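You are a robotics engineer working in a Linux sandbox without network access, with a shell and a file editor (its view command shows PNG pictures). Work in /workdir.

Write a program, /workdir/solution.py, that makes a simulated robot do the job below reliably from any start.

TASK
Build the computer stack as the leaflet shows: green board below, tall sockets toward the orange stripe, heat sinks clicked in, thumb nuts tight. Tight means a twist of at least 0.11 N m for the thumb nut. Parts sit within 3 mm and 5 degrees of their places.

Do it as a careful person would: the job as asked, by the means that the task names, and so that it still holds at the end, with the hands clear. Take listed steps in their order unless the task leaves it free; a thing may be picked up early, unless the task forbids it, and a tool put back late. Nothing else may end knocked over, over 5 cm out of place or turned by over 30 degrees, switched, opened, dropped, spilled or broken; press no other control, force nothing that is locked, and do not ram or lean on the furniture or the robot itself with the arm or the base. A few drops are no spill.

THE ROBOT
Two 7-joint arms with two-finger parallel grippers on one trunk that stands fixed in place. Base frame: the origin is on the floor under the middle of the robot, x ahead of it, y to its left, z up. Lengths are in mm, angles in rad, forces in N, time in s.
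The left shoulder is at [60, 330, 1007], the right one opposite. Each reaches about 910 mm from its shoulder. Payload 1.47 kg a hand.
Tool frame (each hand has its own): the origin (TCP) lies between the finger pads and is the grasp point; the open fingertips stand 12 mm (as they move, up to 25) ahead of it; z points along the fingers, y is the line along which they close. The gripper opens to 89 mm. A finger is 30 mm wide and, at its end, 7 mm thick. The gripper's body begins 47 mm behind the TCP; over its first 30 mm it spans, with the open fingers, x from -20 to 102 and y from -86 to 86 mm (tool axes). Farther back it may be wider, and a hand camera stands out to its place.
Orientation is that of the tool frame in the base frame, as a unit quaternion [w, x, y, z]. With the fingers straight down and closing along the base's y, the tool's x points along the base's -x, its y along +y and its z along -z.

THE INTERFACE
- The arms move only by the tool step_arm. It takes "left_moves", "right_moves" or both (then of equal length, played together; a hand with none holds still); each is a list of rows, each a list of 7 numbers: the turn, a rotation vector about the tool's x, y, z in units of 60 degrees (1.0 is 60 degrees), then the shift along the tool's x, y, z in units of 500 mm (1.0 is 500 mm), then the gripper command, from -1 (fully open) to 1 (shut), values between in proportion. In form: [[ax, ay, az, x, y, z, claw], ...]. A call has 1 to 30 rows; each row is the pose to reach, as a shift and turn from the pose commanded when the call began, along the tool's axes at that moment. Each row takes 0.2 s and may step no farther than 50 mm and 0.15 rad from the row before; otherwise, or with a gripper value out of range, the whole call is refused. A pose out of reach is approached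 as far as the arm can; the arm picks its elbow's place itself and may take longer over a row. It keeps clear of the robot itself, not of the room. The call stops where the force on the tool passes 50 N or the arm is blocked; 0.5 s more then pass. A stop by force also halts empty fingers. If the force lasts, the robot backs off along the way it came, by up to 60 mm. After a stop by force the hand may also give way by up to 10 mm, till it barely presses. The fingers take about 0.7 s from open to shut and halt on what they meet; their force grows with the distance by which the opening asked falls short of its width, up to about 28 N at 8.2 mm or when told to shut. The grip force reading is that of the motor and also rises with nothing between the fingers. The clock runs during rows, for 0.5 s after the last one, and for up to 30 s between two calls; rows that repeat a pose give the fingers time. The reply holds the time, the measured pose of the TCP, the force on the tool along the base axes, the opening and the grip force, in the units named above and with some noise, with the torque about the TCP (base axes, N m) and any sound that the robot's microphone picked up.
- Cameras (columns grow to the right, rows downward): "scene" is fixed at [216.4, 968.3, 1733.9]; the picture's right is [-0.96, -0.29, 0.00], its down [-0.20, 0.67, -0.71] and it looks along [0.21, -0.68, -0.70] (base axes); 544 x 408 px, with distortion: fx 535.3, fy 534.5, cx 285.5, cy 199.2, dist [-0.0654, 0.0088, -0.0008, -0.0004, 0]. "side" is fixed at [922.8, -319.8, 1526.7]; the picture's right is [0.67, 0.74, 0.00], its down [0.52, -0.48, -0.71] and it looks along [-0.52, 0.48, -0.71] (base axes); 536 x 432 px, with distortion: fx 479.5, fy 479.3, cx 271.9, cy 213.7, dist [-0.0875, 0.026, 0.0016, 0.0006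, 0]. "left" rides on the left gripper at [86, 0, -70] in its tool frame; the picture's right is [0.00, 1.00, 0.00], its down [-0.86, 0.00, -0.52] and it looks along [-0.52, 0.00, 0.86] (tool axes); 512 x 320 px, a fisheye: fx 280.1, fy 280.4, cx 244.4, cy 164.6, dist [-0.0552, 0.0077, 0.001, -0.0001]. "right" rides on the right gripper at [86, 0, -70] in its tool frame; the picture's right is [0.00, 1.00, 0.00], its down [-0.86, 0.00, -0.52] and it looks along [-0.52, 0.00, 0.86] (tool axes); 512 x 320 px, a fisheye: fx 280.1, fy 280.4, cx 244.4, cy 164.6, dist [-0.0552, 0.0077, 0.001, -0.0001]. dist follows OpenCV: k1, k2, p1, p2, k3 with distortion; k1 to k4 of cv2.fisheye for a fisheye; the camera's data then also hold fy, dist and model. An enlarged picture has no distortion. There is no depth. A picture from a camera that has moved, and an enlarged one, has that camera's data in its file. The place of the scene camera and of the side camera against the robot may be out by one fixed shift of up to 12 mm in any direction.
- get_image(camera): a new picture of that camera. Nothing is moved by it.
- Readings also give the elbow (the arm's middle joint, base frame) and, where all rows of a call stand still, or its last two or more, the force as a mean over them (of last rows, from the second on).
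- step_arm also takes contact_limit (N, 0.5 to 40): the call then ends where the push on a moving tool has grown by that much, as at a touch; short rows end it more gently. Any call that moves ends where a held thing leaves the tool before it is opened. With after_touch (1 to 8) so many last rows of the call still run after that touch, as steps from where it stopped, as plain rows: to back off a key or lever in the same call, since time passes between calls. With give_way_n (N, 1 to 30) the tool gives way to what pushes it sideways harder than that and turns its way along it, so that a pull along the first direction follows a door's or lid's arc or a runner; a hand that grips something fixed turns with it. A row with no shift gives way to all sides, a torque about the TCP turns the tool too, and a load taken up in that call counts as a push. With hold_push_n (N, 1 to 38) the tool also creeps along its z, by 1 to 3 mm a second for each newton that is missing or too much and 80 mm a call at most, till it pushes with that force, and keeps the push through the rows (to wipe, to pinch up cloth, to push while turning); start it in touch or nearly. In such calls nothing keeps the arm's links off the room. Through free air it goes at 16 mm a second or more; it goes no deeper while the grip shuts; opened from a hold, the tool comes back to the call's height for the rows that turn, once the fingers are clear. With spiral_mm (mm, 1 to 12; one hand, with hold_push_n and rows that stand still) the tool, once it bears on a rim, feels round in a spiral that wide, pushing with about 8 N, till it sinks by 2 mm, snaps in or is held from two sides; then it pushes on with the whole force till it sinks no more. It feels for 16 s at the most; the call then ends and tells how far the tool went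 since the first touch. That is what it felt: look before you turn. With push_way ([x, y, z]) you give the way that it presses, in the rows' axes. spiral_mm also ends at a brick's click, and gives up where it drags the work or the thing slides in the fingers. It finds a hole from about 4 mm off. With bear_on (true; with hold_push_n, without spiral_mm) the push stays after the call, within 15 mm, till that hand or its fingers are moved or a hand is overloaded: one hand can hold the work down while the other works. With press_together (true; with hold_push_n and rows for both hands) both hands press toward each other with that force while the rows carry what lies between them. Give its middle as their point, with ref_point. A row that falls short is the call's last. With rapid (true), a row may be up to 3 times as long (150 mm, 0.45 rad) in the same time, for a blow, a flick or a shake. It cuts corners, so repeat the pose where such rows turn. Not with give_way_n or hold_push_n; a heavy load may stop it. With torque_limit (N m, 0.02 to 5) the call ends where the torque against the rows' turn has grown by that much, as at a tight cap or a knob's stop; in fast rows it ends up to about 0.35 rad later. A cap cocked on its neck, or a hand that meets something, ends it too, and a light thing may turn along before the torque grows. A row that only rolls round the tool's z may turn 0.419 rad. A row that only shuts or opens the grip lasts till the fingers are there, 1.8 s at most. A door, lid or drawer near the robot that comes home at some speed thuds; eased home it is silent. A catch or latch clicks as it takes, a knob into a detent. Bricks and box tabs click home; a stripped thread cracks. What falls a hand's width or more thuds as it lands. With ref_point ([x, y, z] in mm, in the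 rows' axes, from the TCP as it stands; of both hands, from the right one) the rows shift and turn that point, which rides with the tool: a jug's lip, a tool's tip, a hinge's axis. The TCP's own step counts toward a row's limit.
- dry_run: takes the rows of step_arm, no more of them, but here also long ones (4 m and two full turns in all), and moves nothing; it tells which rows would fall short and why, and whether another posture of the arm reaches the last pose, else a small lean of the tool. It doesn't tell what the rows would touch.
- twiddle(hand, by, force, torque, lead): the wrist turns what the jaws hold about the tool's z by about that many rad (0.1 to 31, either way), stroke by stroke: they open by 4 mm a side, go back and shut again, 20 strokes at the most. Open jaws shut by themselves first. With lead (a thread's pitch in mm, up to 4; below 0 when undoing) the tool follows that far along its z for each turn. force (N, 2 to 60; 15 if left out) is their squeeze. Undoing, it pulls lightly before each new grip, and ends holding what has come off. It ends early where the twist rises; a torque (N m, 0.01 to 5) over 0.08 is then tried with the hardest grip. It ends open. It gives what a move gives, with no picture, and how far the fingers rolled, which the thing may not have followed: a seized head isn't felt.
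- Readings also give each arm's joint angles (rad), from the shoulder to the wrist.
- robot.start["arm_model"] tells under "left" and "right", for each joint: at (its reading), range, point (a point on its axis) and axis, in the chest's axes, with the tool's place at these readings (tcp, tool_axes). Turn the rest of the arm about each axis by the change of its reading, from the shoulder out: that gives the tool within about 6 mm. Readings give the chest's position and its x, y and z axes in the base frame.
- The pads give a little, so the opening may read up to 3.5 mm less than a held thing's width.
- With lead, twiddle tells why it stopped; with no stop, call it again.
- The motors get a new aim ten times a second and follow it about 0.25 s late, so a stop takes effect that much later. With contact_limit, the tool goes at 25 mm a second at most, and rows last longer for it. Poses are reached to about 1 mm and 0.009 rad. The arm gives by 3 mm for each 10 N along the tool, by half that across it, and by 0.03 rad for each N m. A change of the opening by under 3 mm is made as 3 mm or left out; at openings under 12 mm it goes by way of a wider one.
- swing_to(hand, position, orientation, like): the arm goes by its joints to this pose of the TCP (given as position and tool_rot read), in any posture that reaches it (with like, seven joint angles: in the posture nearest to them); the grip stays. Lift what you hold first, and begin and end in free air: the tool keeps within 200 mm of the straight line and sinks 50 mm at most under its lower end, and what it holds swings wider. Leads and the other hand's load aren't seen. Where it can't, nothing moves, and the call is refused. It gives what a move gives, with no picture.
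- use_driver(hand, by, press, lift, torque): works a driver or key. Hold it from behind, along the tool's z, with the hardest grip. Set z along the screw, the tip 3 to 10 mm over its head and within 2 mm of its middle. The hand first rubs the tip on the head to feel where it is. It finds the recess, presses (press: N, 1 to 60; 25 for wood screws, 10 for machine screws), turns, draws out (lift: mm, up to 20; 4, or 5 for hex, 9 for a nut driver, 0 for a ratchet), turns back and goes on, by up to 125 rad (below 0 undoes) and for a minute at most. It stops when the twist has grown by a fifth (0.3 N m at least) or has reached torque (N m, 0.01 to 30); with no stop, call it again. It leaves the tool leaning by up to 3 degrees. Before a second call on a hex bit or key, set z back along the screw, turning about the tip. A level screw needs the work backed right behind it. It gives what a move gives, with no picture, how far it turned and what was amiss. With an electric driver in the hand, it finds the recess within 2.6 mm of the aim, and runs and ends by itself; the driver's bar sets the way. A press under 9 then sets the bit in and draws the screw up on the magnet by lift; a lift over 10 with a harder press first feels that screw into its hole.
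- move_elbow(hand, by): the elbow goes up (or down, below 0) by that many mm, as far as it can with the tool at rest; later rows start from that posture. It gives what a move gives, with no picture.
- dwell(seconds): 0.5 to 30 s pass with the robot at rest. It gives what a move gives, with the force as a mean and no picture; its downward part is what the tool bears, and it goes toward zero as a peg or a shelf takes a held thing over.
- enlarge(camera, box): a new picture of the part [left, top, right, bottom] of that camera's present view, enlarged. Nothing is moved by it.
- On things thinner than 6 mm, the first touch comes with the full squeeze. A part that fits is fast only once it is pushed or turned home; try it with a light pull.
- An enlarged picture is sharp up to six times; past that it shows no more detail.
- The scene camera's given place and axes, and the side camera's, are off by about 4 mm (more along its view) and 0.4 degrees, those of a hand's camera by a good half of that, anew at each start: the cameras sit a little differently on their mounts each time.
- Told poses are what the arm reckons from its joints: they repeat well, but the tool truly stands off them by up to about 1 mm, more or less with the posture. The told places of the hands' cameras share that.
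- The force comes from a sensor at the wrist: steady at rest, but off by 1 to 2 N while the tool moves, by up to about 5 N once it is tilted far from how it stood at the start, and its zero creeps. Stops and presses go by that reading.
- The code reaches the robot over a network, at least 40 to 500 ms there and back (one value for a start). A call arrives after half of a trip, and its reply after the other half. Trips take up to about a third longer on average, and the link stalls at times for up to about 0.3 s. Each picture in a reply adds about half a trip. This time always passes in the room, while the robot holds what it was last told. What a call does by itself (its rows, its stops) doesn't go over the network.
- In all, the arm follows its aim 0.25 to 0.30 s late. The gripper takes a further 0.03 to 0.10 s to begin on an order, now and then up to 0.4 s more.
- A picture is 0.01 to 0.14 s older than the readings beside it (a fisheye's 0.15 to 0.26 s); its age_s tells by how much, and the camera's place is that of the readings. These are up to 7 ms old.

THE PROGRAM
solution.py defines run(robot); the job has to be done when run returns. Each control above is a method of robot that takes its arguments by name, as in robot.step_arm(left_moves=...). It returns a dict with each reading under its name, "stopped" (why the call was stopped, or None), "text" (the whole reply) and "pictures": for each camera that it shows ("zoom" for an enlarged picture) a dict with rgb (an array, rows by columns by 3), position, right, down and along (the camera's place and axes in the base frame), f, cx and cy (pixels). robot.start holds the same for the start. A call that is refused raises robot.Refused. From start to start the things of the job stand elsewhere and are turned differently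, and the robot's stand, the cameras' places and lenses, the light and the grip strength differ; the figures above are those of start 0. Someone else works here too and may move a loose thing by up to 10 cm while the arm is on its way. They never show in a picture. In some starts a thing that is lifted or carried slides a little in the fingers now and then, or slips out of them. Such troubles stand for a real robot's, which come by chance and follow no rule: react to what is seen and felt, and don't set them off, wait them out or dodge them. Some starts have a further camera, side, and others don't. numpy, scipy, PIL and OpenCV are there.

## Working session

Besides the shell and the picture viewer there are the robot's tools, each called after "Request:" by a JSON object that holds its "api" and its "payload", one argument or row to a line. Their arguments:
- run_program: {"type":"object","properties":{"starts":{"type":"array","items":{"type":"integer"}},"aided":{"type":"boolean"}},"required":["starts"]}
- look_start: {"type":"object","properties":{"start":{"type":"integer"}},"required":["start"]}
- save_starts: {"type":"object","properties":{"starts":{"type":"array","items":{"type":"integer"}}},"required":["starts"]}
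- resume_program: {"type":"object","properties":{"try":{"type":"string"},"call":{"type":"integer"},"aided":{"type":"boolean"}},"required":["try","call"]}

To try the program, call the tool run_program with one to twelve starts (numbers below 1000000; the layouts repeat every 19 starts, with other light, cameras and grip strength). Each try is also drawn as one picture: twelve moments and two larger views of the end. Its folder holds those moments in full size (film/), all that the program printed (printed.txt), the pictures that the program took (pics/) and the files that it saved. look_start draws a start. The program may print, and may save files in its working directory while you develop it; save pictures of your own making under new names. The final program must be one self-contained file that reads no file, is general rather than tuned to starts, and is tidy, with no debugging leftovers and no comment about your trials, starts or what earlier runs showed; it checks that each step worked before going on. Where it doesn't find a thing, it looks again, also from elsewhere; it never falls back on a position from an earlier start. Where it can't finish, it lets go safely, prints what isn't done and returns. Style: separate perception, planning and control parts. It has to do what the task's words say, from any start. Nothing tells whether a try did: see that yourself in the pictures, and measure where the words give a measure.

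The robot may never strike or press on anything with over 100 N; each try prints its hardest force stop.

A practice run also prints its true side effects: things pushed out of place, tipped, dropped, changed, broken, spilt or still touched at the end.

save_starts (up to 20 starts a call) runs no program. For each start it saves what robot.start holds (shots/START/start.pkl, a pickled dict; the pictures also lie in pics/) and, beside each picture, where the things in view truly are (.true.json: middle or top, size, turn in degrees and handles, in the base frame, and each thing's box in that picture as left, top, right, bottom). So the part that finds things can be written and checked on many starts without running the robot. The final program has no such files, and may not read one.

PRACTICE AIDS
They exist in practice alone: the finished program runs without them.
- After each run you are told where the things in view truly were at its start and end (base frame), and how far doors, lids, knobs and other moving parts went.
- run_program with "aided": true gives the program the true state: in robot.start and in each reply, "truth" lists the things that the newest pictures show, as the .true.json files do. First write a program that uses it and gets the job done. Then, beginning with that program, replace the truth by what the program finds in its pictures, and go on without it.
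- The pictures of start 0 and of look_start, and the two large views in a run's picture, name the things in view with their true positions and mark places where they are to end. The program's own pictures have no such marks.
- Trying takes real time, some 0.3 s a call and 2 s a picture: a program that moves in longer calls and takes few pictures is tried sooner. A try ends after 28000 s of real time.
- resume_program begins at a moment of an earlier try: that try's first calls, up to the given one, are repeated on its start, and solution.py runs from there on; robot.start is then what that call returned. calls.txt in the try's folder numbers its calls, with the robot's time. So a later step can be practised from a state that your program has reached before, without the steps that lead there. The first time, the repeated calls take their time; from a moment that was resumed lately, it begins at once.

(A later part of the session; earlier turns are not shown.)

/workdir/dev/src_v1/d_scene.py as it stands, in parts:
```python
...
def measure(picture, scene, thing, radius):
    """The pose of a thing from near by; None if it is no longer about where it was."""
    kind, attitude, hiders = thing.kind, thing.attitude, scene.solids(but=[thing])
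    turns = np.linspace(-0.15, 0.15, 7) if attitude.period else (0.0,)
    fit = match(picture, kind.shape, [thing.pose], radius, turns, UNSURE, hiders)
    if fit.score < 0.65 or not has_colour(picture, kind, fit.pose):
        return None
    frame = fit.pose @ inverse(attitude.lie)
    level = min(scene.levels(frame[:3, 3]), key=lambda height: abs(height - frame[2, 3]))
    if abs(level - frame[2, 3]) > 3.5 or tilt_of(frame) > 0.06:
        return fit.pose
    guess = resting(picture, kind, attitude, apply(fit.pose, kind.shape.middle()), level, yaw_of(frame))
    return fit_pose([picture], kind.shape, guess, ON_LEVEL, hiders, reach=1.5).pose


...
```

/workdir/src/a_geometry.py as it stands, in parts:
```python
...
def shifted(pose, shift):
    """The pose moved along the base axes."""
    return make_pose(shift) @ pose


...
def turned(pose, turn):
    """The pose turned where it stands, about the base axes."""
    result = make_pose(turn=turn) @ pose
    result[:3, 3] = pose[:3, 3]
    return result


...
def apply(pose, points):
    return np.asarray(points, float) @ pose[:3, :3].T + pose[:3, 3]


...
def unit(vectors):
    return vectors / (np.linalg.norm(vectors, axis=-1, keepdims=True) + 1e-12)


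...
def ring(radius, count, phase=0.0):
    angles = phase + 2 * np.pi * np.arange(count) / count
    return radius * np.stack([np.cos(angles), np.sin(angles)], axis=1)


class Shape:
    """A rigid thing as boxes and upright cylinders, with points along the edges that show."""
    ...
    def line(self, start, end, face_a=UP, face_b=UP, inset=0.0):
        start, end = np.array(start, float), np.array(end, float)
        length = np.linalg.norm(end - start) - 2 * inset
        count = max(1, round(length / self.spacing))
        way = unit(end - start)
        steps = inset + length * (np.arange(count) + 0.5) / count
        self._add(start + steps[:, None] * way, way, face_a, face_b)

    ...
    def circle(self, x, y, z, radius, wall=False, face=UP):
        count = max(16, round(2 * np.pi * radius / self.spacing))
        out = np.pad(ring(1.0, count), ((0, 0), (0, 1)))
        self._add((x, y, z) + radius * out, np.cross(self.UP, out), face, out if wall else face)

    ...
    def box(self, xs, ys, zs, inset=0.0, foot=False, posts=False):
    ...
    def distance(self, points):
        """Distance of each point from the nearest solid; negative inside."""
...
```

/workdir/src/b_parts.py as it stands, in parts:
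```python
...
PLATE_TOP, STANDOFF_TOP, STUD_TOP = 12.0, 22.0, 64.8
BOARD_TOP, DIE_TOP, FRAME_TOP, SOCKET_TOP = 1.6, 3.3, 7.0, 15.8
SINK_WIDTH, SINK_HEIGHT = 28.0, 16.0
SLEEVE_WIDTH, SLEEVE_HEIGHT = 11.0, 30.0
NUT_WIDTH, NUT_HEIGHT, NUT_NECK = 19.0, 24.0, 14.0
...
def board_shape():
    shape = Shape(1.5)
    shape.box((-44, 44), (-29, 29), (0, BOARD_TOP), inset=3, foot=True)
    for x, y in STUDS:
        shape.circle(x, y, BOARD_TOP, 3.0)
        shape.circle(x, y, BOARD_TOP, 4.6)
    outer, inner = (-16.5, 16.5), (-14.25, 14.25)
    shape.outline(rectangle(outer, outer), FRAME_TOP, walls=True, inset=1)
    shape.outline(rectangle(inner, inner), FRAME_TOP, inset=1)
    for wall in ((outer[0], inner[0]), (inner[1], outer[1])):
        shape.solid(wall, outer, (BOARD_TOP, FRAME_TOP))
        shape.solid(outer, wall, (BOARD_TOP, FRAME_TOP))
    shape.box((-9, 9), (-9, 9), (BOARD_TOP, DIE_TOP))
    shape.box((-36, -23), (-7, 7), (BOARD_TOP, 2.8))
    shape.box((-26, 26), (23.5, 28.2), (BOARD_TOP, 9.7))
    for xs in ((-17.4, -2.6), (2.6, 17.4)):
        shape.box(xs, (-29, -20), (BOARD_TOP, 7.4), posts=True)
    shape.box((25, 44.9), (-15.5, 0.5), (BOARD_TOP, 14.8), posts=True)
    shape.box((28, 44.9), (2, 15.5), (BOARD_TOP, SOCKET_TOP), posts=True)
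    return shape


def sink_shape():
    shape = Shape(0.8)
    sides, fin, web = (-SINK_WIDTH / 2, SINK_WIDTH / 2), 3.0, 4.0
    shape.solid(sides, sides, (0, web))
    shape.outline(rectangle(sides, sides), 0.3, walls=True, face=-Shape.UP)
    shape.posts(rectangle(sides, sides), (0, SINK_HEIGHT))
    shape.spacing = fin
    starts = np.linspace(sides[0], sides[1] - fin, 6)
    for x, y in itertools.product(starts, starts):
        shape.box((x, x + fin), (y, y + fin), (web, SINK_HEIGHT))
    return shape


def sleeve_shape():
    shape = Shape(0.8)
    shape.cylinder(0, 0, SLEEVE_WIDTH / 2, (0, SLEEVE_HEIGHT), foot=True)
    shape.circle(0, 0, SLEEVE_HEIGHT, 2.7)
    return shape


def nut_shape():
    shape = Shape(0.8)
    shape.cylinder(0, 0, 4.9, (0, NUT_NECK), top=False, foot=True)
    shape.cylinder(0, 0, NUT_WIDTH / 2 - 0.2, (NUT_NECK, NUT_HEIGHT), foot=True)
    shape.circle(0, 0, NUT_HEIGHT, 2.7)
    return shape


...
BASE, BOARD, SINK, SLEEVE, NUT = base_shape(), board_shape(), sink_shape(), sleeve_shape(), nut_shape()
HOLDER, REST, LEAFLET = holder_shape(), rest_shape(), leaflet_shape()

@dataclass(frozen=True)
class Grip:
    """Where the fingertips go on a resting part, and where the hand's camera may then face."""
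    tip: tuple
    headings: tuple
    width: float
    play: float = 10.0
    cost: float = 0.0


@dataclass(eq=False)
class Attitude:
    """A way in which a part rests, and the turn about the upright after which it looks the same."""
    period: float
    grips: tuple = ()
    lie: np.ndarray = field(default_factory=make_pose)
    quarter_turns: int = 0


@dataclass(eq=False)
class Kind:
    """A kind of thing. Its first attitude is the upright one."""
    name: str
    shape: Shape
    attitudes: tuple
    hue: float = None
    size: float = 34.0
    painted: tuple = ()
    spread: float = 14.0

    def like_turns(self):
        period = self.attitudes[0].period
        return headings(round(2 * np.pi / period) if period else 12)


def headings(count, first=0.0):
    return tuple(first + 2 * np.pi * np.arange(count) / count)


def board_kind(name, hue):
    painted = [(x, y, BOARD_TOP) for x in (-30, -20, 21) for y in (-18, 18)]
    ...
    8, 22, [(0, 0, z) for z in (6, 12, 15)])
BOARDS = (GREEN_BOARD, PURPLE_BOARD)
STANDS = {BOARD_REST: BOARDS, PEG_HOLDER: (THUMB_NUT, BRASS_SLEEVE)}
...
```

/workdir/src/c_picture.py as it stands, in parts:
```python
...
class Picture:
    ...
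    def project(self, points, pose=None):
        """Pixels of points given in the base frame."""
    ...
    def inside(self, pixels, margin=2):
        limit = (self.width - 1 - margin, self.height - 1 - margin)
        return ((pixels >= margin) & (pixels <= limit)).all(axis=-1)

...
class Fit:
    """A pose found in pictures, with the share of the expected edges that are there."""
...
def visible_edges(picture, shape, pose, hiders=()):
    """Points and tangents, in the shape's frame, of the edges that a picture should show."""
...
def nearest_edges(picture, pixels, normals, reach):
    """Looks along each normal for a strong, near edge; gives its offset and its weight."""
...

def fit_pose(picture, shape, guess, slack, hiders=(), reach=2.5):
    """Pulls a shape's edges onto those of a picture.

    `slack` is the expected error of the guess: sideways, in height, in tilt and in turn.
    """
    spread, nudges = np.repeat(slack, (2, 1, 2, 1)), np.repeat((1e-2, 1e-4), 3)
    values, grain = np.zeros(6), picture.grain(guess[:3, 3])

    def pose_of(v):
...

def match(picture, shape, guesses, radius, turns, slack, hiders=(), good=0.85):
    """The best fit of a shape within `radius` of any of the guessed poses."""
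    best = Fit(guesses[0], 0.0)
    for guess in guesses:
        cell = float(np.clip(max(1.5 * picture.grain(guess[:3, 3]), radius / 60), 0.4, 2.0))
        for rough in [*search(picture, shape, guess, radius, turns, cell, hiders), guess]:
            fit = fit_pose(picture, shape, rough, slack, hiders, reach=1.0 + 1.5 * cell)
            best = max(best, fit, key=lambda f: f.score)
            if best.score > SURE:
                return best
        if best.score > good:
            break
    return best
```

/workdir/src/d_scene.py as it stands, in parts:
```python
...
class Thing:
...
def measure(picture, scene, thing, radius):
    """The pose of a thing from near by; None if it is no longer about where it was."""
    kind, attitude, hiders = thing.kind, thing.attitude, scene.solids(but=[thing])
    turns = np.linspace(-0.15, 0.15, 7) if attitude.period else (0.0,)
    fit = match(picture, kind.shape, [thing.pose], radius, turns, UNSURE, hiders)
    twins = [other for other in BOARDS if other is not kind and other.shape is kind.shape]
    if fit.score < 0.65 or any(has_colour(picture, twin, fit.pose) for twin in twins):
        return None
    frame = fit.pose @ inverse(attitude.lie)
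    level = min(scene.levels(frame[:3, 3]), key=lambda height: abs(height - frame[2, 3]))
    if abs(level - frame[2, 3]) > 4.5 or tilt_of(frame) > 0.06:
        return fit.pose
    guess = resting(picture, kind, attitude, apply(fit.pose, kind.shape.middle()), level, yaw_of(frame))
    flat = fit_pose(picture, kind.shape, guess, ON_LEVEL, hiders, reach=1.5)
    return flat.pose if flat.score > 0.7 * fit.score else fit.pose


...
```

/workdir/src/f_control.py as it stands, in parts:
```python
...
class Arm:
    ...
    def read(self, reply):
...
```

```bash
cd /workdir
python3 - <<'EOF'
# ---------- parts ----------
p='src/b_parts.py'; s=open(p).read()
a=s.index('@dataclass(frozen=True)\nclass Grip'); b=s.index('BOARDS = (GREEN_BOARD')
s=s[:a]+'''@dataclass(frozen=True)
class Grip:
    """Where the fingertips go on an upright part, and where the hand's camera may then face."""
    tip: tuple
    headings: tuple
    width: float
    play: float = 10.0
    cost: float = 0.0


@dataclass(frozen=True)
class Pinch:
    """A point of a part that the pads can take from any side, and the lines along which they close."""
    point: tuple
    axes: tuple
    width: float
    play: float = 10.0
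    cost: float = 0.0


@dataclass(eq=False)
class Kind:
    """A kind of thing.

    It looks the same after a turn of `period` about the upright (0: after any turn). `paint`
    holds points and normals of its faces of this `hue`, and `size` is their extent. It is set
    down at one of the `tilts`, the best first, from where it comes to rest nearer to upright.
    """
    name: str
    shape: Shape
    period: float
    spread: float = 14.0
    hue: float = None
    size: float = 34.0
    paint: np.ndarray = None
    grips: tuple = ()
    pinches: tuple = ()
    tilts: tuple = ()

    def like_turns(self):
        return headings(round(2 * np.pi / self.period) if self.period else 12)


def headings(count, first=0.0):
    return tuple(first + 2 * np.pi * np.arange(count) / count)


def level_axes(count):
    return tuple((x, y, 0.0) for x, y in ring(1.0, 2 * count)[:count])


def flat_paint(points, z, up=1):
    return np.array([[(x, y, z), (0, 0, up)] for x, y in points], float)


def round_paint(radius, heights):
    outs = ring(1.0, round(2 * np.pi * radius / 4))
    return np.array([[(*radius * out, z), (*out, 0)] for out in outs for z in heights])


def board_kind(name, hue):
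    grid = np.array(list(itertools.product(np.arange(-40, 41, 8), np.arange(-24, 25, 8))))
    bare = BOARD.distance(np.pad(grid, ((0, 0), (0, 1)), constant_values=BOARD_TOP + 1.1)) > 1
    paint = np.concatenate([flat_paint(grid[bare], BOARD_TOP), flat_paint(grid, 0, -1)])
    grips = (Grip((0, 0, -3), headings(2), 58, 12),
             Grip((0, 0, 1.8), headings(2), 57.3, 12, cost=2),
             Grip((35, -7.5, 11), headings(2, np.pi / 2), 20, 4, cost=4))
    through = ((0, 0, 1),)
    pinches = (*(Pinch((x, 0, 0.8), ((0, 1, 0),), 58, 12, abs(x) / 15) for x in (-25, 0, 25)),
               Pinch((0, 24, 4.85), through, 9.7, 14, 2), Pinch((0, -23, 3.7), through, 7.4, 14, 2),
               Pinch((37, 0, 7.9), through, 15.8, 14, 2), Pinch((-36, 0, 1.4), through, 2.8, 14, 4))
    return Kind(name, BOARD, 2 * np.pi, 30, hue, 60, paint, grips, pinches, (0, 0.35, 0.7, 1.0))


BASE_PLATE = Kind("base", BASE, 2 * np.pi, 70, 41, 12, flat_paint([(56, -15), (56, 0), (56, 15)], PLATE_TOP))
PEG_HOLDER = Kind("peg holder", HOLDER, np.pi, 85)
BOARD_REST = Kind("board rest", REST, np.pi, 75)
GREEN_BOARD, PURPLE_BOARD = board_kind("green board", 147), board_kind("purple board", -64)
HEAT_SINK = Kind(
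    "heat sink", SINK, np.pi / 2,
    grips=(Grip((0, 0, 8), headings(4), SINK_WIDTH), Grip((0, 0, 5), headings(4), SINK_WIDTH, cost=0.3)),
    pinches=(Pinch((0, 0, 8), level_axes(2), SINK_WIDTH),), tilts=(0, np.pi / 2))
BRASS_SLEEVE = Kind(
    "sleeve", SLEEVE, 0, hue=69, size=14, paint=round_paint(SLEEVE_WIDTH / 2, np.arange(2, 30, 4.3)),
    grips=(Grip((0, 0, 18), headings(12), SLEEVE_WIDTH),),
    pinches=tuple(Pinch((0, 0, z), level_axes(6), SLEEVE_WIDTH, 8) for z in (6, 15, 24)), tilts=(0, np.pi))
THUMB_NUT = Kind(
    "thumb nut", NUT, 0, hue=8, size=22,
    paint=np.concatenate([round_paint(4.9, (2, 6, 10)), round_paint(9.3, (16.5, 21.5)),
                          flat_paint(ring(6, 12), NUT_HEIGHT), flat_paint(ring(7, 10), NUT_NECK, -1)]),
    grips=(Grip((0, 0, 18), headings(12), NUT_WIDTH),),
    pinches=(Pinch((0, 0, 20), level_axes(6), NUT_WIDTH),), tilts=(0, np.pi / 2))
'''+s[b:]
s=s.replace('''    for x, y in itertools.product(starts, starts):
        shape.box((x, x + fin), (y, y + fin), (web, SINK_HEIGHT))
''','''    for x, y in itertools.product(starts, starts):
        shape.box((x, x + fin), (y, y + fin), (web, SINK_HEIGHT))
    for out, along in itertools.product(ring(1.0, 4), [*starts[1:], *starts[:-1] + fin]):
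        spot = sides[1] * out + along * out[::-1]
        shape.line((*spot, web), (*spot, SINK_HEIGHT), (*out, 0), (*out, 0), inset=1.5)
''')
s=s.replace('''    shape.circle(0, 0, SLEEVE_HEIGHT, 2.7)
''','''    shape.circle(0, 0, SLEEVE_HEIGHT, 2.7)
    shape.circle(0, 0, 0, 2.7, face=-Shape.UP)
''').replace('''    shape.circle(0, 0, NUT_HEIGHT, 2.7)
''','''    shape.circle(0, 0, NUT_HEIGHT, 2.7)
    shape.circle(0, 0, 0, 2.7, face=-Shape.UP)
''').replace('''        shape.circle(x, y, BOARD_TOP, 4.6)
''','''        shape.circle(x, y, BOARD_TOP, 4.6)
        shape.circle(x, y, 0, 3.0, face=-Shape.UP)
''').replace("(0, BOARD_TOP), inset=3, foot=True)","(0, BOARD_TOP), inset=3, foot=True)")
open(p,'w').write(s)

# ---------- picture ----------
p='src/c_picture.py'; s=open(p).read()
a=s.index('def fit_pose('); b=s.index('def match(')
s=s[:a]+'''def fit_pose(pictures, shape, guess, slack, hiders=(), reach=2.5):
    """Pulls a shape's edges onto those of the pictures.

    `slack` is the expected error of the guess: sideways, in height, in tilt and in turn.
    """
    spread, nudges = np.repeat(slack, (2, 1, 2, 1)), np.repeat((1e-2, 1e-4), 3)
    values = np.zeros(6)

    def pose_of(v):
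        return shifted(turned(guess, v[3:]), v[:3])

    def pixels_of(picture, points, v):
        return picture.project(apply(pose_of(v), points))

    for span in np.geomspace(reach, 0.5, 7):
        normal, pull, hits = np.diag(spread ** -2), -values / spread ** 2, []
        for picture in pictures:
            points, tangents = visible_edges(picture, shape, pose_of(values), hiders)
            pixels, grain = pixels_of(picture, points, values), picture.grain(guess[:3, 3])
            ways = pixels_of(picture, points + 0.1 * tangents, values) - pixels
            keep = picture.inside(pixels, 4) & (np.linalg.norm(ways, axis=1) * grain > 0.02)
            if keep.sum() < 8:
                continue
            points, pixels, normals = points[keep], pixels[keep], unit(ways[keep])[:, ::-1] * (-1, 1)
            window = max(span / grain, 2.0)
            errors, strength = nearest_edges(picture, pixels, normals, window)
            slopes = np.stack([
                ((pixels_of(picture, points, values + nudge) - pixels) * normals).sum(axis=1) / size
                for nudge, size in zip(np.diag(nudges), nudges)], axis=1)
            weights = strength / (1 + (2.5 * errors / window) ** 2) / (window * 0.75) ** 2
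            normal += slopes.T @ (slopes * weights[:, None])
            pull += slopes.T @ (errors * weights)
            hits.append((strength > 0.3) & (np.abs(errors) < max(0.35 / grain, 1.0)))
        if not hits:
            return Fit(guess, 0.0)
        values += np.linalg.solve(normal, pull)
    return Fit(pose_of(values), float(np.concatenate(hits).mean()))


'''+s[b:].replace('fit_pose(picture, ','fit_pose([picture], ')
open(p,'w').write(s)
for p in('src/d_scene.py','src/g_job.py'):
    s=open(p).read(); s=s.replace('fit_pose(picture, ','fit_pose([picture], '); open(p,'w').write(s)
EOF
cat src/d_scene.py | sed -n '1,110p' | grep -n "attitude\|Attitude" | head -40; grep -n "attitude\|Attitude\|painted" src/[c-g]*.py | grep -v d_scene | cut -c1-160
```

```text
13:    attitude: Attitude
19:        return self.pose @ inverse(self.attitude.lie)
78:def all_turns(kind, attitude):
80:    count = max(1, round(attitude.period * kind.shape.radius() / 3.5))
81:    return np.arange(count) * attitude.period / count
84:def resting(picture, kind, attitude, point, level, yaw=0.0):
86:    pose = flat_pose(0, 0, level, yaw) @ attitude.lie
96:    for attitude in kind.attitudes:
97:        guesses = [resting(picture, kind, attitude, spot, level) for level in levels]
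98:        fit = match(picture, kind.shape, guesses, kind.spread, all_turns(kind, attitude), ON_LEVEL,
101:            best, least = Thing(kind, attitude, fit.pose), fit.score
109:    attitude, shape = BASE_PLATE.attitudes[0], scene.stack_shape()
110:    guesses = [resting(picture, BASE_PLATE, attitude, spot, height) for height in heights]
src/d_finding.py:19:    hue, chroma, _ = tint(picture.colours(apply(pose, kind.painted)))
src/e_planning.py:80:    attitude: Attitude = None
src/e_planning.py:130:        for (change, model), grip, lean in itertools.product(enumerate(models), thing.attitude.grips, leans):
src/e_planning.py:132:                hold = inverse(thing.attitude.lie) @ grasp_pose(grip, heading, lean)
src/e_planning.py:138:        """A grasp with each of the goals, given as (pose, cost, attitude)."""
src/e_planning.py:140:        for goal, cost, attitude in goals:
src/e_planning.py:143:            yield replace(grasp, cost=cost, goal=goal, attitude=attitude)
src/e_planning.py:154:                option for thing in self.scene.of_kind(step.kind) if not thing.attitude.quarter_turns
src/g_job.py:234:        points = [(0, 0, 0)] if not step.kind.attitudes[0].period else step.kind.shape.corners()[::2]
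src/g_job.py:307:        tool = flat_pose(*nut[:3, 3]) @ grasp_pose(THUMB_NUT.attitudes[0].grips[0], outward, 0.0)
```

```bash
cd /workdir && ls -la . src dev && wc -l src/*.py
```

```text
.:
total 120
drwxr-xr-x  8 agent agent  4096 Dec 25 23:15 .
drwxr-xr-x 22 root  root   4096 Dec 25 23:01 ..
drwxr-xr-x  3 agent agent  4096 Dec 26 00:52 dev
drwxr-xr-x  2 agent agent  4096 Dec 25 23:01 pics
drwxr-xr-x 48 agent agent  4096 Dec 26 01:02 runs
drwxr-xr-x 21 agent agent  4096 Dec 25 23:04 shots
-rw-r--r--  1 agent agent 83510 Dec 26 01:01 solution.py
drwxr-xr-x  2 agent agent  4096 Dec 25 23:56 src
drwxr-xr-x  3 agent agent  4096 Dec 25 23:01 start0

dev:
total 120
drwxr-xr-x 3 agent agent 4096 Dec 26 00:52 .
drwxr-xr-x 8 agent agent 4096 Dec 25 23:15 ..
-rw-r--r-- 1 agent agent  278 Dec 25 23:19 M0.pkl
-rwxr-xr-x 1 agent agent  207 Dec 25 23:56 build.sh
-rw-r--r-- 1 agent agent 1330 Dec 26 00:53 cal.py
-rw-r--r-- 1 agent agent 3509 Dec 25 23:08 common.py
-rw-r--r-- 1 agent agent 4051 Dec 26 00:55 debug.py
-rw-r--r-- 1 agent agent 4448 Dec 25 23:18 dims.py
-rw-r--r-- 1 agent agent 2151 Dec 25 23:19 dims2.py
-rw-r--r-- 1 agent agent  862 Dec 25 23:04 e1.py
-rw-r--r-- 1 agent agent 1093 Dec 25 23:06 e2.py
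-rw-r--r-- 1 agent agent  725 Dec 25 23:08 e3.py
-rw-r--r-- 1 agent agent 2398 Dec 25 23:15 e4.py
-rw-r--r-- 1 agent agent 5339 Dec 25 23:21 e5.py
-rw-r--r-- 1 agent agent  597 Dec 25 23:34 e6.py
-rw-r--r-- 1 agent agent 1009 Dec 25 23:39 e7.py
-rw-r--r-- 1 agent agent 1031 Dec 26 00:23 e8.py
-rw-r--r-- 1 agent agent 1105 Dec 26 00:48 e9.py
-rw-r--r-- 1 agent agent 1411 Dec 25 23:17 lib.py
-rw-r--r-- 1 agent agent  572 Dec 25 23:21 log.py
-rw-r--r-- 1 agent agent 1698 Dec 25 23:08 m1.py
-rw-r--r-- 1 agent agent 1017 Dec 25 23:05 mont.py
-rw-r--r-- 1 agent agent 1539 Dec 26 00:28 plan.py
-rw-r--r-- 1 agent agent  970 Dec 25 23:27 r7.py
drwxr-xr-x 2 agent agent 4096 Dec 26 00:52 src_v1
-rw-r--r-- 1 agent agent  589 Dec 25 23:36 sv.py
-rw-r--r-- 1 agent agent 1163 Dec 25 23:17 t1.py
-rwxr-xr-x 1 agent agent  326 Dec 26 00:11 tr.sh

src:
total 104
drwxr-xr-x 2 agent agent  4096 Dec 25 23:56 .
drwxr-xr-x 8 agent agent  4096 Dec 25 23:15 ..
-rw-r--r-- 1 agent agent 10071 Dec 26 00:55 a_geometry.py
-rw-r--r-- 1 agent agent 10805 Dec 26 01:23 b_parts.py
-rw-r--r-- 1 agent agent 10103 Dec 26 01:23 c_picture.py
-rw-r--r-- 1 agent agent  6614 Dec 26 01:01 d_finding.py
-rw-r--r-- 1 agent agent  9267 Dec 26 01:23 d_scene.py
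-rw-r--r-- 1 agent agent 10765 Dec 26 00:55 e_planning.py
-rw-r--r-- 1 agent agent  5698 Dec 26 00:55 f_control.py
-rw-r--r-- 1 agent agent 18322 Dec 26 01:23 g_job.py
  256 src/a_geometry.py
  266 src/b_parts.py
  203 src/c_picture.py
  121 src/d_finding.py
  206 src/d_scene.py
  225 src/e_planning.py
  125 src/f_control.py
  418 src/g_job.py
 1820 total
```

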